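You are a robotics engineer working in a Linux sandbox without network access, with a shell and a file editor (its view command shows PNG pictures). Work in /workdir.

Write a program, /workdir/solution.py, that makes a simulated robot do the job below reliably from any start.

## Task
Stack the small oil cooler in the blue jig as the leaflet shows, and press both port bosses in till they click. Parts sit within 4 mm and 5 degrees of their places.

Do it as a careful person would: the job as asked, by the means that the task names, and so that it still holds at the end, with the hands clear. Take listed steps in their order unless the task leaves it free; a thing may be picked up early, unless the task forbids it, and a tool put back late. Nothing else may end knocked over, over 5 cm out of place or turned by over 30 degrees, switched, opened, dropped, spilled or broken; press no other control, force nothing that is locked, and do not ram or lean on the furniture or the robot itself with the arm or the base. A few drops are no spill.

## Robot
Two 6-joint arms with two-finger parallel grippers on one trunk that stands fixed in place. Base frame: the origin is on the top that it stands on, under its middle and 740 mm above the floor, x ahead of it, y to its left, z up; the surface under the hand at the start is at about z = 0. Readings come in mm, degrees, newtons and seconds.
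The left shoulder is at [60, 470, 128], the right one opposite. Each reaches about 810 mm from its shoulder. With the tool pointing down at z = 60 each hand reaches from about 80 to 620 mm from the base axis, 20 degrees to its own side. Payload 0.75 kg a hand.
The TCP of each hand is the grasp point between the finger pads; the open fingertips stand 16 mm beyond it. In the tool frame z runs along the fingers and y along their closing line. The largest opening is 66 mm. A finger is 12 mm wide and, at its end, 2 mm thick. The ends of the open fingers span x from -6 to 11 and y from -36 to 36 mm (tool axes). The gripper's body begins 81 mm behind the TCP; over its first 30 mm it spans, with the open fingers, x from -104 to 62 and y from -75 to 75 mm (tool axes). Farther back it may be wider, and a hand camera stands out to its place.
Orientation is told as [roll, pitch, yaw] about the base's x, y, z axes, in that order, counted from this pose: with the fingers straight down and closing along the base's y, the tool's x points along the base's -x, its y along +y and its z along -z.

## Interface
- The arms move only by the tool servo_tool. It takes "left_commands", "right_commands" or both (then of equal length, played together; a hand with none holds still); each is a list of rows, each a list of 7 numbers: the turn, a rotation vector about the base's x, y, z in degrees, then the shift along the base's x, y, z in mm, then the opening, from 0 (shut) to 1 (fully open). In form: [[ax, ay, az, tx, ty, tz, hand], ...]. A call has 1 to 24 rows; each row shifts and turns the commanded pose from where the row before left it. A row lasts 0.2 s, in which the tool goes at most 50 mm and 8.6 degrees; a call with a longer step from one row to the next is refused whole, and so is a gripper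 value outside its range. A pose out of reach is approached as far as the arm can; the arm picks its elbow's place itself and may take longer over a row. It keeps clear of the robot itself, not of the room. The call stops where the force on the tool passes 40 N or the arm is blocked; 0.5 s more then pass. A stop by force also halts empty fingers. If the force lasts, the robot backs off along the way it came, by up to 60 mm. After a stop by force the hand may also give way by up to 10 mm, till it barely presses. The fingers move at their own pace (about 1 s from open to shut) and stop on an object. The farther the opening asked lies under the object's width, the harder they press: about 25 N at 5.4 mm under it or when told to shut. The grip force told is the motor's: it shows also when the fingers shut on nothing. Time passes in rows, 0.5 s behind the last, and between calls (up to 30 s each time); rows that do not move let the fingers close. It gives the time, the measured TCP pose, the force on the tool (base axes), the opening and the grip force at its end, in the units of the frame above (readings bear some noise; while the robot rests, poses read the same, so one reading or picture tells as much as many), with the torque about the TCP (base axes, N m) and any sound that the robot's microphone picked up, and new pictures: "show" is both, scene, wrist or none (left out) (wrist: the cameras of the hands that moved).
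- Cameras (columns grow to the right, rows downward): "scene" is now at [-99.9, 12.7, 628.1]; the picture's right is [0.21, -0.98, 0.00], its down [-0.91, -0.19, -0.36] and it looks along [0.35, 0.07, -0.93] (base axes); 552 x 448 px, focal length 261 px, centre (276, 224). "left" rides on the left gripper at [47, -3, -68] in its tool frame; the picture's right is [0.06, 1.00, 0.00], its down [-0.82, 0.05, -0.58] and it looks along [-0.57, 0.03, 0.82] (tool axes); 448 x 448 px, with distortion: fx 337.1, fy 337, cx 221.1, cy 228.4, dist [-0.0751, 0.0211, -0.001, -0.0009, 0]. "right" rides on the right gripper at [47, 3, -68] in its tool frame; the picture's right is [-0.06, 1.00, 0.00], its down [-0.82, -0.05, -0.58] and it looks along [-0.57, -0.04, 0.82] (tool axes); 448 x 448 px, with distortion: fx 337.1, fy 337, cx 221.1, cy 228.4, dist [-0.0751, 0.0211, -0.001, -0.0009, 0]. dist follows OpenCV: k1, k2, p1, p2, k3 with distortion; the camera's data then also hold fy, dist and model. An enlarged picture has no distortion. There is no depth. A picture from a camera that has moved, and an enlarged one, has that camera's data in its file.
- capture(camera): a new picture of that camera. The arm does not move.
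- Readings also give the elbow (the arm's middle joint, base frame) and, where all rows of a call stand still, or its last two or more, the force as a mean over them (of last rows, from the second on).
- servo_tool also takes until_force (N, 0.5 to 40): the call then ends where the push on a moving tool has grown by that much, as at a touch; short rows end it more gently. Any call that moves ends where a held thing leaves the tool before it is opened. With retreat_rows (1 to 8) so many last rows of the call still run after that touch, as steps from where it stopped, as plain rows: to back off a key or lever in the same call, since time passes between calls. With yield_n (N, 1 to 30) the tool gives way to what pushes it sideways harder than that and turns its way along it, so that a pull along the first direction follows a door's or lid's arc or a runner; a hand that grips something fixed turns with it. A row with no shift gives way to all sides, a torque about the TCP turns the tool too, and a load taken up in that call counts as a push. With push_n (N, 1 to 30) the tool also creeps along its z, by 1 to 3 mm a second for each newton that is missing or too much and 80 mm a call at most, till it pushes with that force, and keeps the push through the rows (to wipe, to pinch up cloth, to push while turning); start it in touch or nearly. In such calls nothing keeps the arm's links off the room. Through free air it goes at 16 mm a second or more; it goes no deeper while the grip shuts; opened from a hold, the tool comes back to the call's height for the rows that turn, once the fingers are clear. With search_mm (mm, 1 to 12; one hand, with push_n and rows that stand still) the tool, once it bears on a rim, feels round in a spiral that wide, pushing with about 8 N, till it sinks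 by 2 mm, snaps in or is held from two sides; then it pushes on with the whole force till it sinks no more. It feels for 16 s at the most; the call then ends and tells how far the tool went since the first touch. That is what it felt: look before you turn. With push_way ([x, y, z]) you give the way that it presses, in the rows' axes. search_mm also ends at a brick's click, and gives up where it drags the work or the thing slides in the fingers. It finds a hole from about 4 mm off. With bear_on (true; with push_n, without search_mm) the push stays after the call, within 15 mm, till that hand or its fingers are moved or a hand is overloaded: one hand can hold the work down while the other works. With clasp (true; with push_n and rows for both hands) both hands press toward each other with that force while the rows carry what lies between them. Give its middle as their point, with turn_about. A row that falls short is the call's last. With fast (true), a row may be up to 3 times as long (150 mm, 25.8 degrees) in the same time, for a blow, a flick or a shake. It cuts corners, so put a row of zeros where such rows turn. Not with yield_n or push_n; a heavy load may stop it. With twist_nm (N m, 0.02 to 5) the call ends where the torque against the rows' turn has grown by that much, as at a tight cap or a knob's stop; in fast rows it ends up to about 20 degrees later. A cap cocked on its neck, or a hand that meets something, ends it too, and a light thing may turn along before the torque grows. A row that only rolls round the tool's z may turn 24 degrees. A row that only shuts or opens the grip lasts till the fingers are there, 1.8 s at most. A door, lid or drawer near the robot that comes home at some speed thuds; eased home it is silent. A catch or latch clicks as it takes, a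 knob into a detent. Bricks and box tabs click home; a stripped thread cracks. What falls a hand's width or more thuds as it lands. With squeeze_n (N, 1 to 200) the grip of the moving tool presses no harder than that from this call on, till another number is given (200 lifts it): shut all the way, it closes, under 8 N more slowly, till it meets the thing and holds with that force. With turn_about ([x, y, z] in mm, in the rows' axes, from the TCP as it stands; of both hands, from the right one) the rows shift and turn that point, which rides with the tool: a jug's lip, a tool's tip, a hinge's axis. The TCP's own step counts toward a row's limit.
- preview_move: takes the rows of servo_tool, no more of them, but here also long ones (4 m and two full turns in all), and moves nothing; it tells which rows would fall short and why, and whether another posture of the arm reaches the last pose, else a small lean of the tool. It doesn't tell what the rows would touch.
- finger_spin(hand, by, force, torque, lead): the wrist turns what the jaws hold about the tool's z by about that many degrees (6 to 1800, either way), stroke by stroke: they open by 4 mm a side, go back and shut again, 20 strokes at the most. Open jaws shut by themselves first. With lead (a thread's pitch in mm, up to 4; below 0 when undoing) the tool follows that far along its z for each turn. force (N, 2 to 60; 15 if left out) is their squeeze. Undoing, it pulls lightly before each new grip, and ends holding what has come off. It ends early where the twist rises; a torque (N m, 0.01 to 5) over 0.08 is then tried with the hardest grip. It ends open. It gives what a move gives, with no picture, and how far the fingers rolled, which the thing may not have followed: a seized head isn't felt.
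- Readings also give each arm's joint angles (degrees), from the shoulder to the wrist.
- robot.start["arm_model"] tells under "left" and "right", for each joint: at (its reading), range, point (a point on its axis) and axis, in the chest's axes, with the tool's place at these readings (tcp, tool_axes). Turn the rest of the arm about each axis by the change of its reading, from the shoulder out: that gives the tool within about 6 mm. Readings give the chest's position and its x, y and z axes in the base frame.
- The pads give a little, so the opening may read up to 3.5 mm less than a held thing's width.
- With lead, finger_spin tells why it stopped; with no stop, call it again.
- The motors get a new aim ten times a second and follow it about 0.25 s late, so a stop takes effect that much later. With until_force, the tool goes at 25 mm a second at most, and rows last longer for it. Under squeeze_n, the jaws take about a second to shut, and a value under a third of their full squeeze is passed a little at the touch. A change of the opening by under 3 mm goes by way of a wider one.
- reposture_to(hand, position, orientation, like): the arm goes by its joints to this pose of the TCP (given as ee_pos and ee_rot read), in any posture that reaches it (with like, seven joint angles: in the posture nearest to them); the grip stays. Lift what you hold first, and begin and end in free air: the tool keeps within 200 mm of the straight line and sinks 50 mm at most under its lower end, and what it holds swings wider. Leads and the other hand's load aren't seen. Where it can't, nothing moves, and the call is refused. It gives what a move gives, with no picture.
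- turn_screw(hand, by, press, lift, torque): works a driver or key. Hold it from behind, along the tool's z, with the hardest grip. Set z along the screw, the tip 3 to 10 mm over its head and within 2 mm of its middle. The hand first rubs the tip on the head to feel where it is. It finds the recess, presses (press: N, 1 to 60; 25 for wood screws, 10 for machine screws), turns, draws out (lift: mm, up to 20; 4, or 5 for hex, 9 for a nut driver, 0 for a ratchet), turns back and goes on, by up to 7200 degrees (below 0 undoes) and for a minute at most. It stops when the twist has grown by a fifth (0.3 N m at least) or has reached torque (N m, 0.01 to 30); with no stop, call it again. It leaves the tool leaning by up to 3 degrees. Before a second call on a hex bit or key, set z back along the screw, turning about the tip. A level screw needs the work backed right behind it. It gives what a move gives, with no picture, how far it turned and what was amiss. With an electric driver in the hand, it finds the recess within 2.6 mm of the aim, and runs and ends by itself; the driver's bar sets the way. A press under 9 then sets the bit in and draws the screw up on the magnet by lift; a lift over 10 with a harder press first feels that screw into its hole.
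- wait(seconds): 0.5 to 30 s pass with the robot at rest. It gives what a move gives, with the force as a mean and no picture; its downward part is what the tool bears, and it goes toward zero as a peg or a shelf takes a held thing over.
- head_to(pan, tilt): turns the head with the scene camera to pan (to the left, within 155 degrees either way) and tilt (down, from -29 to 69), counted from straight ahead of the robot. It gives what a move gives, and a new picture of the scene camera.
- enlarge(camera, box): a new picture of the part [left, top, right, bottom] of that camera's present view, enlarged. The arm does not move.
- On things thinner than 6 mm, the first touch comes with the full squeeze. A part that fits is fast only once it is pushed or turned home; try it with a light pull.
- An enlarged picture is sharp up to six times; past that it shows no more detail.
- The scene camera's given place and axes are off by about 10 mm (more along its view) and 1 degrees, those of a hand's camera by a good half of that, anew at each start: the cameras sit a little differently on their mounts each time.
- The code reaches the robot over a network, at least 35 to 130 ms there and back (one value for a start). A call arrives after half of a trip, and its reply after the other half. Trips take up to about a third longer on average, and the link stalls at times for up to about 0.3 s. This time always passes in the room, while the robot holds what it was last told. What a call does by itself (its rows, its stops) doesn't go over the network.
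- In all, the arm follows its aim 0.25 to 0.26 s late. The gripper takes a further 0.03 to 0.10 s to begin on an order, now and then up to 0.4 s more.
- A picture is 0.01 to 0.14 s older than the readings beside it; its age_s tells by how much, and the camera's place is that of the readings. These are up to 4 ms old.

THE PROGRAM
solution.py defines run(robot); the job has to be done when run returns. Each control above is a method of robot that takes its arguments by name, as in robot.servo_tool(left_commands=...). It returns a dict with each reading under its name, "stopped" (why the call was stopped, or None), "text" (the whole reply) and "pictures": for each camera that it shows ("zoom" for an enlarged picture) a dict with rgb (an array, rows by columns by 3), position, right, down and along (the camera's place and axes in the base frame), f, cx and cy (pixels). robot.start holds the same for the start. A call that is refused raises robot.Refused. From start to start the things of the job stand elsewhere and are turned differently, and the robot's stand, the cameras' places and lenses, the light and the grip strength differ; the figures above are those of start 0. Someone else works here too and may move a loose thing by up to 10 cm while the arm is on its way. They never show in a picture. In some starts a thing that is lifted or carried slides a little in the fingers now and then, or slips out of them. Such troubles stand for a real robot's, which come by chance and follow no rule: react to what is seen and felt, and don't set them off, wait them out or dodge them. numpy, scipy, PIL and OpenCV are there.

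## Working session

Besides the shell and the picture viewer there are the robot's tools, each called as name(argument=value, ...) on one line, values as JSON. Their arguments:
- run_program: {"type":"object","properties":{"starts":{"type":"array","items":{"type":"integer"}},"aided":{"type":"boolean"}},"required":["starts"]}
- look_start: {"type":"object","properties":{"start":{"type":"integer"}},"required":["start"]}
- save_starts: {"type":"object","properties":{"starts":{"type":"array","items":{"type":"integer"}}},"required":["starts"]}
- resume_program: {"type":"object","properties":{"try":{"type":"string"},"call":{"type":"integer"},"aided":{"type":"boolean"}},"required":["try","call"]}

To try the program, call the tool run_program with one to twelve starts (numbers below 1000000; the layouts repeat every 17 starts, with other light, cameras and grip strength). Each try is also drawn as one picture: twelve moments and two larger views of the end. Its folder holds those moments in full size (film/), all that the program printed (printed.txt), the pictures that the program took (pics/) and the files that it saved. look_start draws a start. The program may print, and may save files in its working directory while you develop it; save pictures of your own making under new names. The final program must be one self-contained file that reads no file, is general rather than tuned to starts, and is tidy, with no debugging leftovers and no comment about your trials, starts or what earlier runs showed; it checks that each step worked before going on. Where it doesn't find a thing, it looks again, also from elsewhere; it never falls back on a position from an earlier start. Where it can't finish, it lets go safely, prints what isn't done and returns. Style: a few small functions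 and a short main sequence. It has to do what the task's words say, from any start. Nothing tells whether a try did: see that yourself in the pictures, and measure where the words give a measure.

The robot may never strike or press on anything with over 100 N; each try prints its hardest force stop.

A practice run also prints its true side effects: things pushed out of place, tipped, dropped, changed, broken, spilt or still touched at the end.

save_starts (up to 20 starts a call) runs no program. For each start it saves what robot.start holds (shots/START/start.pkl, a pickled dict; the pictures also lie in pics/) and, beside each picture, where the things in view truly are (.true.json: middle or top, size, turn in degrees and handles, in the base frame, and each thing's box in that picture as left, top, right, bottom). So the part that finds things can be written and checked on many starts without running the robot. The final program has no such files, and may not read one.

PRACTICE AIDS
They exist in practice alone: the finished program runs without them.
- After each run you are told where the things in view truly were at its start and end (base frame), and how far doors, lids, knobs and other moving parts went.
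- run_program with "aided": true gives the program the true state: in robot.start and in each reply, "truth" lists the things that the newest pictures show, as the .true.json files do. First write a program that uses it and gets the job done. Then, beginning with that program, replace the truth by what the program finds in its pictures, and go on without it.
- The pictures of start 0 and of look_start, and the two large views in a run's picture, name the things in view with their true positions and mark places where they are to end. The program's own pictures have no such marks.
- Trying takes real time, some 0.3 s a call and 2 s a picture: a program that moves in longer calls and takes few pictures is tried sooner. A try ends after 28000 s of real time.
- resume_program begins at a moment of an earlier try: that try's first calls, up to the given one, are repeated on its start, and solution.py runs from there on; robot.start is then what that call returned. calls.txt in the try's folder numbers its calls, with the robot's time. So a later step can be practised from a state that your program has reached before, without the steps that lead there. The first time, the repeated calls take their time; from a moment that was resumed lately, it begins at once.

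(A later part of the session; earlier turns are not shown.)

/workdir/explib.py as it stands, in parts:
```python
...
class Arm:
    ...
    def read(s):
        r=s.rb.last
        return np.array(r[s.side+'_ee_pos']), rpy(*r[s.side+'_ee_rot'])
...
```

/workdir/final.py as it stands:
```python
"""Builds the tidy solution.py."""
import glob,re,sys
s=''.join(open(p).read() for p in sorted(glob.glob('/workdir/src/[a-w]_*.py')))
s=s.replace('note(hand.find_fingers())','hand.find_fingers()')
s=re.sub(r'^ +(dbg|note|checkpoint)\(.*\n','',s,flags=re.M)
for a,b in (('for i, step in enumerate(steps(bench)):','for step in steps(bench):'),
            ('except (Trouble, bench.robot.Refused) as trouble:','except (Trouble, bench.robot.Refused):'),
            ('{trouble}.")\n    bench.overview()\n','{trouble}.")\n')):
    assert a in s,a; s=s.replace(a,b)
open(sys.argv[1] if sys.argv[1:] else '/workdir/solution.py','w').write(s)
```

```bash
cd /workdir && cat src/i_act.py src/j_main.py
```

```text
# ---------------------------------------------------------------- looking and picking

def park(bench, hand):
    hand.opening = FULL_GAP
    if not hand.parked:
        travel(bench, hand, pose(320, 0.96 * hand.points[0, 1], 260, ry=15) @ DOWN)
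    hand.parked = True


def stand_back(bench, hand):
    """Takes the hand out of the head camera's view of the jig."""
    roll = hand.joints[5]
    joints = hand.joints_for(pose(290, 0.64 * hand.points[0, 1], 275) @ DOWN)
    travel(bench, hand, hand.tool_at(np.r_[joints[:5], roll]))


def tie(hand, thing, share, seen, least):
    """Ties the hand's readings to a thing that its camera has seen at some pose."""
    if share < (0.35 if thing.shape in (JIG, TUBE_RACK, FIN_RACK) or is_tipped(thing.pose) else least):
        raise Trouble(f"the {hand.side} hand does not see the {thing.name} where it was")
    hand.correct(seen, thing.pose)


def sight_in(bench, hand, thing, view, about, spread):
    """Ties the hand more finely to a thing and all in it; spread is how far off the pose about may be."""
    seen, share, _ = bench.fit_group(thing, view, hand.solids() + FEET, about, spread)
    tie(hand, thing, share, seen @ inv(about) @ thing.pose, 0.62)


def look_at(bench, hand, point, yaw, size):
    """Takes the hand to where its camera sees a thing of some size at a point; gives the picture."""
    for turn, pitch, distance in itertools.product((0, 35, -35, 180), (-10, 0, -25, 15, -40), (2.3, 2.9)):
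        sight = hand.eye[:3, 3] + (distance + size / 400) * (TIP - hand.eye[:3, 3])
        tool = pose(*point, rz=yaw + turn) @ pose(ry=-pitch) @ DOWN @ pose(*-sight)
        joints = posture(hand, tool)
        if (joints is not None and clearance(apply(tool, hand.outside()), ROBOT + bench.solids()) > 25
                and reachable(hand, joints, joints, 0)):
            hand.opening = FULL_GAP
            travel(bench, hand, tool)
            return hand.view()
    return None


def visit(bench, hand, thing, yaw):
    """Ties the hand to a thing by a view of the whole of it, unless it has been there before."""
    if hand.work_at(thing):
        return
    shape = bench.outline(thing)
    middle = apply(thing.pose, (0, 0, shape.edges[:, 2].mean()))
    nearer = middle + 0.35 * shape.size[0] * unit((hand.points[0] - middle) * (1, 1, 0))
    view = look_at(bench, hand, middle, yaw, shape.size[0]) or look_at(bench, hand, nearer, yaw, shape.size[0])
    if not view:
        raise Trouble(f"the {hand.side} hand gets no view of the {thing.name}")
    solids = hand.solids() + FEET + bench.solids(thing)
    if is_tipped(thing.pose):
        middle = apply(thing.pose, RING)
        share, m = locate_boss(view, middle, pose(*-middle[:2]) @ thing.pose, solids)
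        return tie(hand, thing, share, pose(*apply(m, (0, 0, middle[2])) - middle) @ thing.pose, 0.55)
    span = 40 if thing in bench.loose else 55
    tie(hand, thing, *locate(shape, thing.pose, [view], span, 8, solids, (8, 3, 3), lifts=(-12, 0, 12)), 0.5)
    if shape is not thing.shape:
        view.camera = hand.tool @ hand.eye
        sight_in(bench, hand, thing, view, raised(thing.pose, shape.size[2]), (4, 4, 5, 2, 2, 1))


def slide_out(bench, thing):
    """The shortest slide that frees a part which lies close in at an arm's base."""
    def cost(shift):
        corners = apply(thing.pose, thing.shape.corners) + shift
        near = np.linalg.norm(corners[:, None, :2] - BASES, axis=2).min()
        return np.linalg.norm(shift) + 5 * max(0, 128 - near) + 5 * max(0, 6 - clearance(corners, bench.solids(thing)))

    if thing.rack or thing.pose[2, 3] > 5:
        return np.zeros(3)
    return min(cloud(range(-48, 49, 8), range(-48, 49, 8), [0]), key=cost)


def pick(bench, way):
    thing, hand, base = way.thing, way.hand, way.thing.rack or way.thing
    thing.tried.append(way)
    hand.opening = FULL_GAP
    visit(bench, hand, base, yaw_of(thing.pose))
    tool, slide, slant = thing.pose @ way.grasp @ leaning(way.lean), slide_out(bench, thing), not thing.rack
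    top = level(thing.pose, apply(thing.pose, thing.shape.corners)[:, 2].max())
    far, middling, near = (backed(tool, top[2, 3] - apply(tool, TIP)[2] + gap, slant) for gap in (45, 18, 6))
    travel(bench, hand, far)
    hand.move(middling)
    view = hand.view(apply(top, cloud((-35, 35), (-35, 35), [0])) if thing.shape is BOSS else None)
    sight_in(bench, hand, base, view, top, (5, 5, 4, 1, 1, 2))
    hand.opening = opening_for(thing.shape)
    hand.move(near, 60)
    hand.settle(near, TIP, (1.5, 1.5, 4, 1, 1, 1))
    hand.approach(tool, 60)
    hand.settle(tool, TIP, (1, 1, 1.2, 0.8, 0.8, 0.8))
    hand.grip(0)
    dbg(hand, 'gripped')
    if not hand.grips(thing):
        raise Trouble(f"the fingers missed the {thing.name}")
    before, lift = thing.pose, lift_for(thing)
    hand.thing, thing.home = thing, (thing.rack, thing.local if thing.rack else pose(*slide) @ before)
    hand.hold = inv(hand.tool @ leaning(-way.lean)) @ before
    thing.lay(None)
    if slide.any():
        hand.move(pose(*slide[:2], 2) @ hand.tool, 40, free=False)
    track = hand.straight(raised(hand.tool, 28), 50)
    hand.follow(track + hand.straight(backed(hand.tool, lift, slant), 150, track[-1]))
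    dbg(hand, 'lifted')
    see_held(bench, hand, close_view(hand), (2, 1, 2, 1, 2.5, 1))


# ---------------------------------------------------------------- placing

SLIPS = (2, 1, 2.3, 1, 5, 9), (4, 1, 5, 1, 3, 3)        # how far a part may turn, or slide, in the fingers
NUDGES = np.array(2 * [(0, 0), (0, 0), (-0.7, -0.8), (0.7, 0.8), (-0.7, 0.8), (0.7, -0.8)])     # the aim's offset at each try
SKID = np.array([0.8, 0])       # how far the soft arm gives, away from its camera, as a boss touches down


def see_held(bench, hand, view, *spreads):
    """Measures how the part sits in the fingers, by wider searches where the first fits badly; gives the covariance."""
    thing, pads = hand.thing, pose(*apply(inv(hand.hold), PAD))
    guess, eye, solids = hand.load @ pads, apply(inv(hand.load), view.camera[:3, 3]), hand.solids() + bench.solids()
    best, doubt = 0.35, covariance(spreads[0])
    for spread, shape in itertools.product(spreads, thing.shape.twins):
        if best < 0.75:
            m, share, left = fit(moved(inv(pads), shape.outline(eye)), guess, view, solids, [s @ pads for s in shape.solids], spread)
            if share > best + 0.06:
                best, doubt, thing.shape = share, left, shape
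                hand.hold = inv(hand.tool) @ shape.sharpen(m @ inv(pads), view)
    lever = np.eye(6)
    lever[:3, 3:] = np.cross(np.eye(3), pads[:3, 3]) * DEG
    return lever @ doubt @ lever.T


def close_view(hand):
    """The hand's picture, enlarged to the held part and what is next to it."""
    shape = hand.thing.shape
    return hand.view(apply(hand.load, shape.corners + (24, 10, 0) * np.sign(shape.corners)))


def measure(bench, hand, spread, slips=()):
    """Finds where the held part is over its place, by the hand's camera and, where it can tell, by the head's."""
    view, small = hand.view(), hand.thing.shape in (FIN, TURNED_FIN, BOSS)
    steady = (1.5, 0.5, 1.5, 0.5, 3, 0.5) if slips and hand.thing.shape is BOSS else (1, 0.5, 1, 0.5, 1, 0.5)
    doubt = see_held(bench, hand, close_view(hand) if small else view, steady, *slips)
    shape, load = hand.thing.shape, hand.load
    seen, share, rest = bench.fit_group(bench.cover if shape is BOSS else hand.place, view,
                                        hand.solids() + [s @ inv(load) for s in shape.solids], load, spread)
    if share > 0.35:
        hand.correct(seen, load)
    if small or hand.place is not bench.jig:
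        return
    doubt += (rest if share > 0.35 else covariance(spread)) + covariance((0.4, 0.4, 0.4, 0.2, 0.2, 0.2))
    load, view = hand.load, bench.zoom_on(shape, hand.load, 25 if shape is COVER else 15)
    seen, share, _ = fit(shape.outline(apply(inv(load), view.camera[:3, 3])), load, view,
                         hand.solids(True) + bench.solids(), shape.solids, doubt)
    if share > 0.45:
        hand.correct(load, seen)
    if shape is COVER:
        blocking = hand.solids(True) + [s @ inv(hand.load) for s in shape.solids]
        seen, share, _ = bench.fit_group(bench.header, view, blocking, bench.header.pose, (2, 1, 0.1, 0.1, 0.1, 0.4))
        if share > 0.5:
            bench.header.lay(seen, bench.jig)


def align(bench, hand, goal):
    """Brings the held part to the pose that goal gives, measuring anew till it is seen there."""
    allowed = np.array((1, 1, 2, 0.9, 0.9, 1.2))
    for _ in range(4):
        hand.settle(goal() @ inv(hand.hold), hand.hold[:3, 3], 0.75 * allowed)
        measure(bench, hand, (1.2, 1.2, 1, 0.4, 0.4, 0.4))
        dbg(hand, 'hover', goal())
        if abs(offset(hand.load, goal()) / allowed).max() < 1:
            break


def lower(hand, seat, height, speed=25):
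    """Lowers the held part to a height over its seat; gives the height that it has got to."""
    hand.approach(raised(seat, height) @ inv(hand.hold), speed, free=False)
    dbg(hand, f'lowered {height}', seat)
    return (hand.load - seat)[2, 3]


def enter(hand, seat, entry, nudge):
    """Feeds the part into its seat by stages; tells whether it got home."""
    if lower(hand, seat @ pose(*nudge), entry - 14) > entry - min(6, entry / 2):
        return False
    if not isinstance(hand.thing.shape, Fin):
        return lower(hand, seat @ pose(*nudge), -2, 40) < 8
    if lower(hand, seat, 20, 50) > 35:
        return False
    # From here the fingers may hug the fin's neighbours, so it is not drawn out again; let go, it slides home.
    hand.settle(raised(seat, 20) @ inv(hand.hold), hand.hold[:3, 3] + (0, 0, -40), (0.7, 1.2, 4, 1, 1, 2))
    lower(hand, seat, -2, 40)
    return True


def has_clicked(hand):
    """Whether a boss was heard to snap in, and not to pop out again."""
    return hand.sounds.rfind("snap") > hand.sounds.rfind("pop")


def press_in(hand, seat):
    """Feels lightly for a boss's port, and presses it home once it has entered; tells whether it stays there."""
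    entered = SPIGOT - 0.7
    if any(lower(hand, seat @ pose(-back), 2.5) < entered for back in (0, 1.2, 2.4)):
        seat = seat @ pose(apply(inv(seat), hand.load[:3, 3])[0].clip(-1.2, 0))
        for height in (0, -5, -9, -13):
            if has_clicked(hand) or lower(hand, seat, height) > entered:
                break
    if has_clicked(hand):
        hand.grip(opening_for(BOSS))
    if hand.opening and not has_clicked(hand):
        hand.grip(0)
    return has_clicked(hand)


def let_go(hand, m, rack, clear):
    """Leaves the held part at a pose, and draws the fingers up to a height."""
    hand.grip(opening_for(hand.thing.shape))
    hand.thing.lay(m, rack)
    hand.thing = None
    if not rack:
        hand.move(hand.tool @ pose(z=-20), 40, free=False)
    hand.move(raised(hand.tool, clear - apply(hand.tool, TIP)[2]), 80)


def place(bench, hand, step, turn, height):
    """Carries the held part to a height over its seat, sets it in, and lets go."""
    thing, base = hand.thing, step.support.rack or step.support

    def seat(above=0.0, nudge=(0, 0)):
        return step.support.pose @ step.seat @ pose(rz=turn) @ pose(*nudge, above)

    hand.work_at(base)
    hand.sounds = ""
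    over = seat(height - seat()[2, 3])
    travel(bench, hand, over @ inv(hand.hold))
    dbg(hand, 'over', over)
    see_held(bench, hand, close_view(hand), (1, 0.5, 1, 0.5, 1, 0.5), *SLIPS)
    hand.settle(over @ inv(hand.hold), hand.hold[:3, 3], (2.5, 2.5, 4, 2, 2, 2))
    # A boss would hide its port, so it first hovers beside it.
    aside = 22 * (thing.shape is BOSS) * unit(-hand.tool[:3, 0] * (1, 1, 0))
    for attempt, nudge in enumerate(NUDGES - SKID * (thing.shape is BOSS)):
        hand.move(pose(*aside) @ seat(step.entry + 14) @ inv(hand.hold))
        measure(bench, hand, (4, 4, 3, 1.2, 1.2, 1.5), SLIPS if attempt else ())
        dbg(hand, 'first', seat(step.entry + 14))
        hand.move(seat(step.entry + 4, nudge) @ inv(hand.hold), 60)
        align(bench, hand, lambda: seat(step.entry + 4, nudge))
        if not hand.grips(thing):
            raise Trouble(f"the {thing.name} has left the fingers")
        if press_in(hand, seat(0, nudge)) if thing.shape is BOSS else enter(hand, seat(), step.entry, nudge):
            return let_go(hand, seat(), base, seat(max(thing.shape.size[2], step.entry) + 20)[2, 3])
    raise Trouble(f"the {thing.name} does not go in")


def set_down(bench, hand, m):
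    """Stands the held part on the table, feeling for it."""
    travel(bench, hand, raised(m, 60) @ inv(hand.hold))
    lower(hand, m, 14, 80)
    hand.settle(raised(m, 14) @ inv(hand.hold), hand.hold[:3, 3], (3, 3, 2, 1, 1, 3))
    for height in range(10, -15, -2):
        if lower(hand, m, height) > height + 2.5 or hand.reply[hand.side + "_wrist_force"][2] > 9:
            break
    let_go(hand, pose(*(hand.load - m)[:2, 3]) @ m, None, hand.thing.shape.size[2] + 50)


def check(bench, hand, thing):
    """Makes sure that the part has stayed in its seat, and takes note of how a broad one lies."""
    stand_back(bench, hand)
    seat, seen = thing.pose, bench.shows(thing)
    if seen is None:
        park(bench, hand)
        seen = bench.shows(thing)
    if seen is None or thing.shape is BOSS and not has_clicked(hand):
        thing.lay(None)
        raise Trouble(f"the {thing.name} is not in its place")
    note(thing.name, 'placed', 1, twist(inv(seat) @ seen))
    if thing.shape in (TANK, HEADER, COVER):
        thing.lay(level(seen, seat[2, 3]), bench.jig)


# ---------------------------------------------------------------- the job

# Parts to take one from, the thing that carries its seat, the seat on that, and the height of the seat's mouth.
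Step = namedtuple("Step", "things support seat entry")
TRIES = 5


def steps(bench):
    """The leaflet's steps. Tubes go in from the right and fins from the left, away from the hand that brings them."""
    yield Step([bench.tank], bench.jig, pose(z=JIG_FLOOR), 16)
    left = np.sign(bench.tank.pose[1, 0])
    for things, places in ((bench.tubes, TUBE_SLOTS), (bench.plates, PLATE_SLOTS)):
        for x in places:
            yield Step(things, bench.tank, pose(left * x, 0, 30 - SLOT_DEPTH), SLOT_DEPTH)
    for x in FIN_GAPS:
        yield Step(bench.fins, bench.tank, pose(-left * x, 0, 30), 94)
    yield Step([bench.header], bench.tank, pose(z=110), 14)
    yield Step([bench.cover], bench.header, pose(z=HEADER_FLOOR), 6)
    bench.cover.shape = SEATED_COVER
    for x in PORTS:
        yield Step(bench.bosses, bench.cover, pose(x, 0, 32 - SPIGOT), SPIGOT)


def make_room(bench, hands, hand):
    for other in hands:
        if other is not hand:
            park(bench, other)


def free_spots(bench, thing, stances, served):
    """Poses of a part in the clear and in one of some stances, the nearest first, at which served gives a way for it."""
    old, obstacles = thing.pose, ROBOT + bench.solids(thing)
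    shifts = sorted(cloud(range(-20, 361, 25), range(-350, 351, 25), [0]),
                    key=lambda p: np.linalg.norm(p - old[:3, 3]) + 3 * max(0, 240 - np.linalg.norm(p[:2] - BASES, axis=1).min()))
    shifts = [p for p in shifts if clearance(apply(stances[0], thing.shape.corners) + p, obstacles) > 35]
    for shift, stance in itertools.product(shifts[:40:2], stances):
        thing.lay(pose(*shift) @ stance)
        good = served()
        thing.lay(old)
        if good:
            yield pose(*shift) @ stance


def move_aside(bench, hands, thing, served, stances=None):
    """Moves a part to a spot where it can be taken, by default upright; tells whether there was a way."""
    stances = stances or [pose(rz=yaw_of(thing.pose))]
    for spot in itertools.islice(free_spots(bench, thing, stances, served), 3 + 3 * len(stances)):
        way = choose(bench, hands, [thing], spot, 0)
        if way:
            note('== aside', way.hand.side, thing.name, way.pitch, apply(way.grasp, PAD), way.lean, twist(thing.pose), twist(spot))
            make_room(bench, hands, way.hand)
            pick(bench, way)
            set_down(bench, way.hand, spot @ pose(rz=way.turn))
            thing.tried.clear()
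            for hand in hands:
                hand.fixes.pop(thing, None)
            return True
    return False


def bring_out(bench, hands, thing, served):
    """Stands a part where served gives a way for it; a tipped boss may first need room, or to be laid on its side."""
    def can_turn_to(*stances):
        return lambda: any(choose(bench, hands, [thing], pose(*thing.pose[:2, 3]) @ stance, 0) for stance in stances)

    sides = [pose(rz=turn) @ ON_SIDE for turn in range(0, 360, 45)]
    for _ in range(3):
        if move_aside(bench, hands, thing, served) or not is_tipped(thing.pose):
            return
        if not (move_aside(bench, hands, thing, can_turn_to(UPRIGHT), sides)
                or move_aside(bench, hands, thing, can_turn_to(*sides), [UPSIDE_DOWN])):
            return


def fit_in(bench, hands, step):
    """Does one step of the leaflet."""
    things = sorted([t for t in step.things if t.rack is not bench.jig], key=lambda t: t.pose[1, 3])
    things = things[::max(1, len(things) - 1)]

    def plan():
        return choose(bench, hands, things, step.support.pose @ step.seat, step.entry)

    way = plan()
    if not way and not things[0].rack:
        bring_out(bench, hands, things[0], plan)
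        way = plan()
    if not way:
        raise Trouble(f"no hand can take the {things[0].name} to its place")
    note('==', way.thing.name, way.hand.side, float(way.pitch), apply(way.grasp, PAD), *way[4:])
    make_room(bench, hands, way.hand)
    pick(bench, way)
    place(bench, way.hand, step, way.turn, way.height)
    check(bench, way.hand, way.thing)


def way_when_stacked(bench, hands, boss):
    """Whether a boss would get to the ports once the stack stands."""
    later = copy.copy(bench)
    later.things = [bench.jig, bench.wall, bench.leaflet, *bench.racks, *bench.bosses, Thing("stack", STACK, HERE, bench.jig)]
    return all(choose(later, hands, [boss], bench.jig.pose @ pose(x, 0, 160.1), SPIGOT) for x in PORTS)


def free_boss(bench, hands, boss):
    """Moves a boss away from where the stack would shut it in."""
    if not way_when_stacked(bench, hands, boss):
        bring_out(bench, hands, boss, lambda: way_when_stacked(bench, hands, boss))


def put_back(bench, hand):
    """Returns the held part to where it was taken from."""
    rack, m = hand.thing.home
    if rack:
        place(bench, hand, Step([], rack, m, rack.shape.size[2] - RACK_FLOOR), 0, 145)
    else:
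        hand.work_at(hand.thing)
        set_down(bench, hand, m)


def free_hands(bench, hands):
    """Lifts the hands out of the work, puts back what they hold, and parks them."""
    for hand in hands:
        if hand.parked:
            continue
        if "out of reach" in hand.reply["text"]:
            back_off(hand)
        if not (hand.thing and hand.grips(hand.thing)):
            hand.thing = None
            hand.grip(FULL_GAP)
        lowest = apply(hand.tool, hand.outside())[:, 2].min()
        for rise in np.linspace(max(150 - lowest, 30), 0, 6):
            if posture(hand, raised(hand.tool, rise)) is not None:
                hand.move(raised(hand.tool, rise), 80, free=False)
                break
        if hand.thing:
            put_back(bench, hand)
        park(bench, hand)


def search(bench, hands, missing):
    """Looks with the hands' cameras for things that the head camera did not find, first where they were last."""
    spots = [t.spot * (1, 1, 0) for t in missing if t.spot.any()] + list(cloud((40, 190, 330), (-320, -110, 110, 320), [0]))
    while missing and spots:
        spots.sort(key=lambda spot: -np.linalg.norm(spot - missing[0].spot))
        spot = spots.pop()
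        hand = hands[int(spot[1] < 0)]
        make_room(bench, hands, hand)
        hand.work_at(bench.jig)
        view = look_at(bench, hand, spot, np.degrees(np.arctan2(*(spot - hand.points[0])[1::-1])), 200)
        if view:
            bench.find(missing, [view], hand.solids())
            for boss in [thing for thing in missing if thing.shape is BOSS]:
                bench.find_stance(boss, view, hand.solids())
            missing = [thing for thing in missing if thing.local is None]
    if missing:
        raise Trouble(f"the {missing[0].name} is nowhere to be seen")


def recover(bench, hands):
    """Frees the hands after a mishap, and looks anew for the parts."""
    free_hands(bench, hands)
    if bench.jig.local is None:
        return
    loose = [t for t in bench.loose if not t.rack]
    for hand, thing in itertools.product(hands, loose):
        hand.fixes.pop(thing, None)
    bench.find(loose, bench.overview())
    for boss in [thing for thing in loose if thing.shape is BOSS]:
        bench.find_stance(boss, bench.zoom(boss.spot + cloud((-110, 110), (-110, 110), [0])))
    search(bench, hands, [thing for thing in loose if thing.local is None])
    note('recovered', [twist(t.pose)[[0, 1, 5]] for t in loose])
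    for thing in [t for t in bench.things if t.local is None and t.home[0]]:
        thing.rack, thing.local = thing.home
        if bench.shows(thing) is None:
            thing.lay(None)
            raise Trouble(f"the {thing.name} has fallen")


def persist(bench, hands, action, *what):
    """Does something, and after a mishap sorts things out and tries again."""
    for attempt in range(TRIES):
        try:
            if attempt:
                recover(bench, hands)
            return action(bench, hands, *what)
        except (Trouble, bench.robot.Refused) as trouble:
            note('!! trouble', trouble)
            if attempt == TRIES - 1:
                raise


def get_bearings(bench, hands):
    """Finds everything on the table, and ties both hands to the empty jig."""
    for hand in hands:
        park(bench, hand)
        note(hand.find_fingers())
    missing = bench.survey()
    note('missing', [t.name for t in missing])
    note(*[f"{t.name}{twist(t.pose)[[0, 1, 5]].round()}" for t in bench.known() if not t.rack])
    for hand in hands:
        visit(bench, hand, bench.jig, 90 * -np.sign(hand.points[0, 1]))
        park(bench, hand)
    search(bench, hands, [thing for thing in missing if thing is not bench.leaflet])


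def assemble(bench, hands):
    persist(bench, hands, get_bearings)
    for boss in bench.bosses:
        persist(bench, hands, free_boss, boss)
    for i, step in enumerate(steps(bench)):
        checkpoint(bench, hands, i)
        persist(bench, hands, fit_in, step)
    print("The cooler is stacked, and both bosses have clicked in.")
    note('ALL DONE')


def run(robot):
    bench = Bench(robot)
    hands = [Hand(robot, side, bench.wall) for side in ("left", "right")]
    try:
        assemble(bench, hands)
    except (Trouble, robot.Refused) as trouble:
        left = [t.name for t in bench.loose + bench.tubes + bench.plates + bench.fins if t.rack is not bench.jig]
        print(f"Not finished: {trouble}. Not in place: {', '.join(left)}.")
    try:
        free_hands(bench, hands)
    except (Trouble, robot.Refused) as trouble:
        print(f"The hands are not parked: {trouble}.")
    bench.overview()
```

```bash
cd /workdir && python3 final.py && python3 -c "import ast;ast.parse(open('solution.py').read())" && wc -l solution.py && grep -n "dbg\|note(\|checkpoint\|open(" solution.py; cat src/x_dbg.py; cat dg.sh; sed -n 1,330p solution.py
```

```text
1696 solution.py
537:        self.note(robot.start)
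585:    def note(self, reply):
603:            self.note(self.robot.servo_tool(**{self.side + "_commands": rows[i:i + 24]}, **options))

# ---- development only
import sys,os,pickle,time,traceback,io; sys.path.insert(0,'/workdir')
from explib import Log
np.set_printoptions(precision=1,suppress=True,linewidth=200)
_log=open('log.txt','w'); _n=[0]; _rb=[None]
def note(*a):
    print(len(_rb[0].log)-1 if _rb[0] else '',*a,file=_log,flush=True)
def dbg(hand,tag,want=None):
    r=hand.reply; s=hand.side
    note(tag,'t',r['time'],'gap',hand.gap,'F',r[s+'_wrist_force'],*(() if want is None else ('err',twist(inv(want)@hand.load))),'fix',hand.shift,hand.bias[3:],hand.sounds)
os.makedirs('fits',exist_ok=True); os.makedirs('state',exist_ok=True)
_refine,_locate,_scan,_fit=refine,locate,scan,fit; _depth=[0]
def _save(kind,edges,guess,m,share,views,solids,own,extra,sd=''):
    _n[0]+=1; v=views[0]; who=sys._getframe(2).f_code.co_name
    note(f'  fit{_n[0]:03d}',who,round(share,2),twist(inv(guess)@m),sd)
    pickle.dump(dict(kind=kind,who=who,edges=np.float32(edges),guess=guess,m=m,share=share,solids=np.float32(solids),own=own,extra=extra,png=cv2.imencode('.jpg',v.rgb,[cv2.IMWRITE_JPEG_QUALITY,98,cv2.IMWRITE_JPEG_SAMPLING_FACTOR,cv2.IMWRITE_JPEG_SAMPLING_FACTOR_444])[1],camera=v.camera,focal=v.focal,centre=v.centre,dist=v.dist),open(f'fits/{_n[0]:03d}.pkl','wb'))
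def refine(edges,guess,views,solids=(),own=(),*a,**k):
    r=_refine(edges,guess,views,solids,own,*a,**k)
    if not _depth[0] and sys._getframe(1).f_code.co_name not in('<listcomp>','<genexpr>','find_fingers','locate_boss'): _save('refine',edges,guess,r[0],r[1],views,solids,own,(a,k))
    return r
def fit(edges,guess,view,solids,own,spread):
    _depth[0]+=1; r=_fit(edges,guess,view,solids,own,spread); _depth[0]-=1
    if not _depth[0]: _save('fit',edges,guess,r[0],r[1],[view],solids,own,spread,np.sqrt(np.diag(r[2])))
    return r
def locate(shape,guess,views,span,turn,solids=(),*a,**k):
    _depth[0]+=1; r=_locate(shape,guess,views,span,turn,solids,*a,**k); _depth[0]-=1
    if not _depth[0]: _save('locate',shape.edges,guess,r[1],r[0],views,solids,shape.solids,(span,turn,a,k))
    return r
def scan(*a,**k):
    _depth[0]+=1; r=_scan(*a,**k); _depth[0]-=1; note('scan',a[0].size,[round(float(s),2) for s in np.sort([s for s,m in r])[::-1][:3]]); return r
def _named(): return {k:v for k,v in globals().items() if isinstance(v,Shape) or k in('Bench','Hand','Thing','View','Way')}
class _P(pickle.Pickler):
    def persistent_id(s,o):
        if o is _rb[0]: return 'robot'
        if isinstance(o,(Shape,type)):
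            for k,v in s.names.items():
                if v is o: return k
class _U(pickle.Unpickler):
    def persistent_load(s,k): return _rb[0] if k=='robot' else globals()[k]
def checkpoint(bench,hands,tag):
    bench.whole.lab=bench.whole.slopes=None
    p=_P(open(f'state/{tag}.pkl','wb')); p.names=_named(); p.dump((bench,hands)); note('checkpoint',tag)
def restore(run,tag): return _U(open(f'/workdir/runs/{run}/state/{tag}.pkl','rb')).load()
_run=run
def run(robot):
    _rb[0]=rb=Log(robot); rb.note=note; t=time.process_time()
    try: _run(rb)
    except Exception: note(traceback.format_exc()); print(traceback.format_exc()[-300:])
    note('cpu',round(time.process_time()-t)); rb.save()
#!/bin/bash
# dg.sh run : one line per part
python3 /workdir/dg.py "$@"
import copy
import itertools
from collections import namedtuple

import cv2
import numpy as np
from scipy.spatial.transform import Rotation

cv2.setNumThreads(1)
DEG = np.pi / 180


# ---------------------------------------------------------------- poses (4 x 4, mm)

def pose(x=0.0, y=0.0, z=0.0, rx=0.0, ry=0.0, rz=0.0):
    """A shift and a rotation vector in degrees, as a matrix."""
    m = np.eye(4)
    m[:3, :3] = cv2.Rodrigues(np.array([rx, ry, rz], float) * DEG)[0]
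    m[:3, 3] = x, y, z
    return m


def twist(m):
    """The six numbers that pose() takes."""
    return np.r_[m[:3, 3], Rotation.from_matrix(m[:3, :3]).as_rotvec(degrees=True)]


def inv(m):
    out = np.eye(4)
    out[:3, :3] = m[:3, :3].T
    out[:3, 3] = -m[:3, :3].T @ m[:3, 3]
    return out


def apply(m, points):
    return np.asarray(points, float) @ m[:3, :3].T + m[:3, 3]


def yaw_of(m):
    return np.arctan2(m[1, 0], m[0, 0]) / DEG


def frame(position, *axes):
    m = np.eye(4)
    m[:3, :3] = Rotation.from_matrix(np.column_stack(axes)).as_matrix()
    m[:3, 3] = position
    return m


def cloud(xs, ys, zs):
    return np.array(list(itertools.product(xs, ys, zs)), float)


def raised(m, height):
    return pose(z=height) @ m


def backed(tool, height, slant):
    """A tool's pose at a height over another: straight up or, with slant, back along its fingers."""
    return pose(*-height * slant * tool[:2, 2], height) @ tool


def unit(v):
    return v / np.maximum(np.linalg.norm(v, axis=-1, keepdims=True), 1e-9)


# ---------------------------------------------------------------- outlines and their fit to pictures

# What a picture does on crossing an edge outward, as a direction in Lab colour; ANY takes every contrast.
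ANY, DARK, LIGHT = (0, 0, 0), (1, 0, 0), (-1, 0, 0)
GREY, YELLOW, BROWN = (0, 0.4, 1.6), (-0.4, 0, -0.9), (-0.4, -1, 0.3)
ALIKE = 12      # so many samples of an outline err alike


def line(a, b, out=(0, 0, 0), cue=ANY, step=3.0, trim=1.0):
    """Samples of an edge; each row holds a point, the tangent, the outward side and the colour cue."""
    a, b = np.array(a, float), np.array(b, float)
    length = np.linalg.norm(b - a)
    n = max(1, round((length - 2 * trim) / step))
    along = trim + (np.arange(n) + 0.5) / n * (length - 2 * trim)
    tangent = (b - a) / length
    return np.c_[a + along[:, None] * tangent, np.tile(np.r_[tangent, out, cue], (n, 1))]


def rectangle(x, y, z, length, width, cue=ANY, step=3.0, trim=1.0):
    a, b = length / 2, width / 2
    return np.vstack([line((x - a, y + s * b, z), (x + a, y + s * b, z), (0, s, 0), cue, step, trim) for s in (-1, 1)]
                     + [line((x + s * a, y - b, z), (x + s * a, y + b, z), (s, 0, 0), cue, step, trim) for s in (-1, 1)])


def uprights(length, width, z0, z1, cue=ANY, step=3.0):
    return np.vstack([line((s * length / 2, t * width / 2, z0), (s * length / 2, t * width / 2, z1), (s, t, 0), cue, step)
                      for s in (-1, 1) for t in (-1, 1)])


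def circle(x, y, z, radius, cue=ANY, n=24):
    a = np.arange(n) * 2 * np.pi / n
    out = np.c_[np.cos(a), np.sin(a), 0 * a]
    return np.c_[out * radius + (x, y, z), np.cross((0, 0, 1), out), out, np.tile(cue, (n, 1))]


def moved(m, edges):
    r = m[:3, :3].T
    return np.c_[apply(m, edges[:, :3]), edges[:, 3:6] @ r, edges[:, 6:9] @ r, edges[:, 9:]]


def block(m, length, width, z0, z1):
    """A box as six planes (n, d); inside, n.p + d is negative."""
    planes = np.array([[1, 0, 0, -length / 2], [-1, 0, 0, -length / 2], [0, 1, 0, -width / 2],
                       [0, -1, 0, -width / 2], [0, 0, 1, -z1], [0, 0, -1, z0]], float)
    return planes @ inv(m)


def hidden(points, eye, solids):
    """Which points lie behind one of the convex solids."""
    if not len(solids):
        return np.zeros(len(points), bool)
    planes = np.array(solids)
    start = planes[..., :3] @ points.T + planes[..., 3:]
    rate = (planes[..., :3] @ eye + planes[..., 3])[..., None] - start
    t = -start / np.where(abs(rate) < 1e-9, 1e-9, rate)
    enter = np.where(rate < 0, t, 0).max(1).clip(0)
    leave = np.where(rate >= 0, t, 1).min(1).clip(None, 1)
    return (enter < leave).any(0)


class View:
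    """A picture with its lens, its camera's pose and its colour gradients."""

    def __init__(self, picture, camera=None):
        self.rgb = picture["rgb"]
        self.camera = camera if camera is not None else frame(
            picture["position"], picture["right"], picture["down"], picture["along"])
        self.focal = np.array([picture["f"], picture.get("fy", picture["f"])])
        self.centre = np.array([picture["cx"], picture["cy"]]) - 0.5
        self.dist = np.array(picture.get("dist", np.zeros(5)), float)
        self.size = np.array(self.rgb.shape[1::-1])
        lab = cv2.cvtColor(self.rgb.astype("f4") / 255, cv2.COLOR_RGB2Lab)
        self.lab = lab * np.float32([2.0, 2.5, 2.5])
        smooth = cv2.GaussianBlur(self.lab, (0, 0), 0.8)
        self.slopes = [cv2.Scharr(smooth, cv2.CV_32F, *d, scale=1 / 32) for d in ((1, 0), (0, 1))]

    def project(self, points):
        local = (points - self.camera[:3, 3]) @ self.camera[:3, :3]
        xy = (local[..., :2] / np.maximum(local[..., 2:], 1.0)).clip(-3, 3)
        if self.dist.any():
            k1, k2, p1, p2, k3 = self.dist
            x, y, r2 = xy[..., :1], xy[..., 1:], (xy ** 2).sum(-1, keepdims=True).clip(None, 1.5)
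            xy = xy * (1 + r2 * (k1 + r2 * (k2 + r2 * k3))) + 2 * (p2 * x + p1 * y) * xy + r2 * (p2, p1)
        return xy * self.focal + self.centre

    def inside(self, pixels, margin=3):
        return ((pixels > margin) & (pixels < self.size - 1 - margin)).all(-1)

    def box(self, points):
        """The part of the picture, in its own proportions, that holds the points."""
        pixels = self.project(np.array(points, float))
        half = self.size / 2 * np.clip((np.ptp(pixels, axis=0) / self.size).max(), 1 / 6, 1)
        middle = np.clip((pixels.min(0) + pixels.max(0)) / 2, half, self.size - half)
        return [int(round(v)) for v in (*(middle - half), *(middle + half))]

    def scale(self, point):
        """Pixels per millimetre at a point."""
        return self.focal[0] / max((point - self.camera[:3, 3]) @ self.camera[:3, 2], 1.0)

    def tint(self, points):
        """How far from grey the picture is at most of some points."""
        light, a, b = cv2.remap(self.lab, self.project(points).astype("f4")[None], None, cv2.INTER_LINEAR)[0].T
        return np.median(np.hypot(a, b) / (light + 32))

    def sight(self, edges, solids, margin=3):
        """The visible samples of the edges, their pixels and their outward normals in the picture."""
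        pixels = self.project(edges[:, :3])
        keep = self.inside(pixels, margin)
        keep[keep] = ~hidden(edges[keep, :3], self.camera[:3, 3], solids)
        edges, pixels = edges[keep], pixels[keep]
        normal = unit(self.project(edges[:, :3] + 0.1 * edges[:, 3:6]) - pixels)[:, ::-1] * (1, -1)
        side = ((self.project(edges[:, :3] + 0.1 * edges[:, 6:9]) - pixels) * normal).sum(1)
        return edges, pixels, normal * np.where(side < 0, -1, 1)[:, None]

    def contrast(self, pixels, normal, cue):
        """How clearly (0 to 1) an edge of that direction and cue runs through each pixel; pixels is N x K x 2."""
        gx, gy = (cv2.remap(g, pixels.astype("f4"), None, cv2.INTER_LINEAR) for g in self.slopes)
        nx, ny = (normal[:, i, None, None].astype("f4") for i in (0, 1))
        across, along = gx * nx + gy * ny, gy * nx - gx * ny
        size = np.sqrt(np.einsum("nkc,nkc->nk", across, across))
        cued = np.einsum("nkc,nc->nk", across, cue.astype("f4"))
        strength = np.where(cue.any(1)[:, None], cued, size) - 0.7 * np.sqrt(np.einsum("nkc,nkc->nk", along, along))
        strength = (strength - 0.7).clip(0)
        return strength / (strength + 6)

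    def peaks(self, pixels, normal, cue, reach):
        """Offsets and clarities of the five clearest edges across each sample."""
        steps = np.arange(-int(reach) - 4, int(reach) + 5)
        c = self.contrast(pixels[:, None] + steps[:, None] * normal[:, None], normal, cue)
        left, mid, right = c[:, :-2], c[:, 1:-1], c[:, 2:]
        clarity = mid * ((mid > left) & (mid >= right))
        offset = steps[1:-1] + 0.5 * (right - left) / np.maximum(2 * mid - left - right, 1e-6)
        best = np.argsort(-clarity, 1)[:, :5]
        return np.take_along_axis(offset, best, 1).clip(-999, 999), np.take_along_axis(clarity, best, 1)


def matches(view, edges, solids, blur):
    """For the visible samples: their points, normals, offsets to the picture's edges, and weights."""
    edges, pixels, normal = view.sight(edges, solids)
    if not len(edges):
        return None
    offset, clarity = view.peaks(pixels, normal, edges[:, 9:], 2.5 * blur)
    odds = clarity ** 2 * np.exp(-0.5 * (offset / blur) ** 2)
    total = odds.sum(1)
    return edges[:, :3], normal, (odds * offset).sum(1) / (total + 1e-9), total / (total + 0.04)


def refine(edges, guess, views, solids=(), own=(), spread=(5, 5, 5, 2, 2, 2), prior=None, blur=2.0):
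    """Fits the pose of a model to the pictures' edges, first loosely (blur, mm), then tightly.

    spread is how far the pose may be from the prior, in the model's axes; own are the model's solids, which move
    with it. Gives the pose, the share of the visible outline that was found, and the pose's covariance.
    """
    prior = guess if prior is None else prior
    stiffness = np.linalg.inv(covariance(spread))
    for width in np.r_[np.geomspace(blur, 0.25, 7), 0.25, 0.25]:
        hessian, gradient, weights = stiffness.copy(), stiffness @ twist(inv(guess) @ prior), []
        placed, blocking = moved(guess, edges), list(solids) + [s @ inv(guess) for s in own]
        for view in views:
            sigma = max(0.9, width * view.scale(placed[:, :3].mean(0)))
            found = matches(view, placed, blocking, sigma)
            if found is None:
                continue
            points, normal, offset, weight = found
            pixels = view.project(points)
            pull = np.stack([((view.project(points + 0.01 * axis) - pixels) * normal).sum(1) * 100
                             for axis in guess[:3, :3].T], 1)
            jacobian = np.c_[pull, np.cross(apply(inv(guess), points), pull) * DEG]
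            weighted = jacobian.T * weight / (1.5 * sigma) ** 2
            hessian += weighted @ jacobian
            gradient += weighted @ offset
            weights.extend(weight)
        guess = guess @ pose(*np.linalg.solve(hessian, gradient))
    share = np.mean(weights) if len(weights) >= 8 else 0.0
    return guess, share, np.linalg.inv(stiffness + (hessian - stiffness) / ALIKE)


def covariance(spread):
    return spread if np.ndim(spread) == 2 else np.diag(np.square(np.array(spread, float)))


def fit(edges, guess, view, solids, own, spread):
    """Like refine, from as many starts as the spread calls for."""
    spread = covariance(spread)
    sizes, ways = np.linalg.eigh(spread[:3, :3])
    shifts = cloud(*[(0, -1.4 * s, 1.4 * s) if s > 2.4 else [0] for s in np.sqrt(sizes)]) @ ways.T
    shifts = shifts[abs(shifts @ unit((guess[:3, 3] - view.camera[:3, 3]) @ guess[:3, :3])).argsort()][:13]
    turns = cloud(*[s * np.arange(-2, 3) if s > 4 else [0] for s in np.sqrt(np.diag(spread)[3:])])

    def worth(found):
        change = twist(inv(guess) @ found[0])
        return found[1] - 0.01 * change @ np.linalg.solve(spread, change)

    blur = np.sqrt(sizes[-1]).clip(1.2, 2.5)
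    m, share, doubt = max((refine(edges, guess @ pose(*shift, *turn), [view], solids, own, spread, guess, blur)
                           for shift in shifts for turn in turns), key=worth)
    change = twist(inv(guess) @ m)
    return guess @ pose(*(change - (1 - 1 / ALIKE) * doubt @ np.linalg.solve(spread, change))), share, doubt


class Plan:
    """A level patch at height z as the views show it from above, for trying a model at every place in it."""

    def __init__(self, views, middle, half, z, cell, solids=()):
        self.z, self.cell, self.eye, self.maps, self.layers = z, cell, views[0].camera[:3, 3], {}, []
        self.half = np.int32(np.ceil(np.ones(2) * half / cell))
        self.middle = np.array(middle[:2], float)
        x, y = np.meshgrid(*(m + cell * np.arange(-h, h + 1) for m, h in zip(self.middle, self.half)), indexing="ij")
        points = np.dstack([x, y, np.full_like(x, z)])
        free = ~hidden(points[::4, ::4].reshape(-1, 3), self.eye, solids).reshape(x[::4, ::4].shape)
        free = cv2.resize(cv2.erode(np.uint8(free), None), x.shape[::-1]) > 0
        for view in views:
            pixels = view.project(points).astype("f4")
            source = cv2.GaussianBlur(view.lab, (0, 0), max(0.4, 0.4 * cell * view.scale(np.r_[self.middle, z])))
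            lab = cv2.remap(source, pixels, None, cv2.INTER_LINEAR, borderMode=cv2.BORDER_REPLICATE)
            slopes = [cv2.Scharr(lab, cv2.CV_32F, *d, scale=1 / 32) for d in ((0, 1), (1, 0))]
            self.layers.append((*slopes, view.inside(pixels) & free))

    def contrast(self, cue, sector):
        sector %= 16 if any(cue) else 8
        if (cue, sector) not in self.maps:
            c, s = np.float32(np.cos(sector * np.pi / 8)), np.float32(np.sin(sector * np.pi / 8))
            best = 0
            for gx, gy, seen in self.layers:
                across, along = gx * c + gy * s, gy * c - gx * s
                size = across @ np.float32(cue) if any(cue) else np.sqrt(np.einsum("ijc,ijc->ij", across, across))
                size = (size - 0.7 * np.sqrt(np.einsum("ijc,ijc->ij", along, along)) - 1).clip(0) * seen
                best = np.maximum(best, size / (size + 6))
            self.maps[cue, sector] = cv2.GaussianBlur(cv2.dilate(best, None), (0, 0), 0.7)
        return self.maps[cue, sector]

    def search(self, edges, guess, span, turns, own=(), count=4, apart=8.0):
        """The best few (score, pose) within span of the guess, which stands at the patch's middle."""
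        span = np.int32(np.ones(2) * span / self.cell)
        scores = np.zeros((len(turns), *(2 * span + 1)), "f4")
        for score, turn in zip(scores, turns):
            m = guess @ pose(rz=turn)
            placed = moved(m, edges)
            placed = placed[~hidden(placed[:, :3], self.eye, [s @ inv(m) for s in own])]
            flat, ahead, aside = (self.onto(placed[:, :3] + 0.1 * d) for d in (0, placed[:, 3:6], placed[:, 6:9]))
            normal = unit(ahead - flat)[:, ::-1] * (1, -1)
            normal *= np.where(((aside - flat) * normal).sum(1) < 0, -1, 1)[:, None]
            sectors = np.int32(np.round(np.arctan2(normal[:, 1], normal[:, 0]) * 8 / np.pi))
            corners = np.int32(np.round((flat - self.middle) / self.cell)) + self.half - span
            for (i, j), sector, cue in zip(corners, sectors, placed[:, 9:]):
                if min(i, j) >= 0 and i <= 2 * (self.half - span)[0] and j <= 2 * (self.half - span)[1]:
                    score += self.contrast(tuple(cue), sector)[i:i + score.shape[0], j:j + score.shape[1]]
            score /= max(len(placed), 1)
        top, found, r = scores.max(0), [], int(apart / self.cell)
        for _ in range(count):
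            i, j = np.unravel_index(top.argmax(), top.shape)
            shift = (np.array([i, j]) - span) * self.cell
            found.append((top[i, j], pose(*shift) @ guess @ pose(rz=turns[scores[:, i, j].argmax()])))
            top[max(0, i - r):i + r + 1, max(0, j - r):j + r + 1] = 0
        return found

    def onto(self, points):
        ray = points - self.eye
        return self.eye[:2] + ray[:, :2] * ((self.z - self.eye[2]) / np.minimum(ray[:, 2:], -1))


# ---------------------------------------------------------------- the parts (origin: middle of the underside, x along the row)

class Shape:
```

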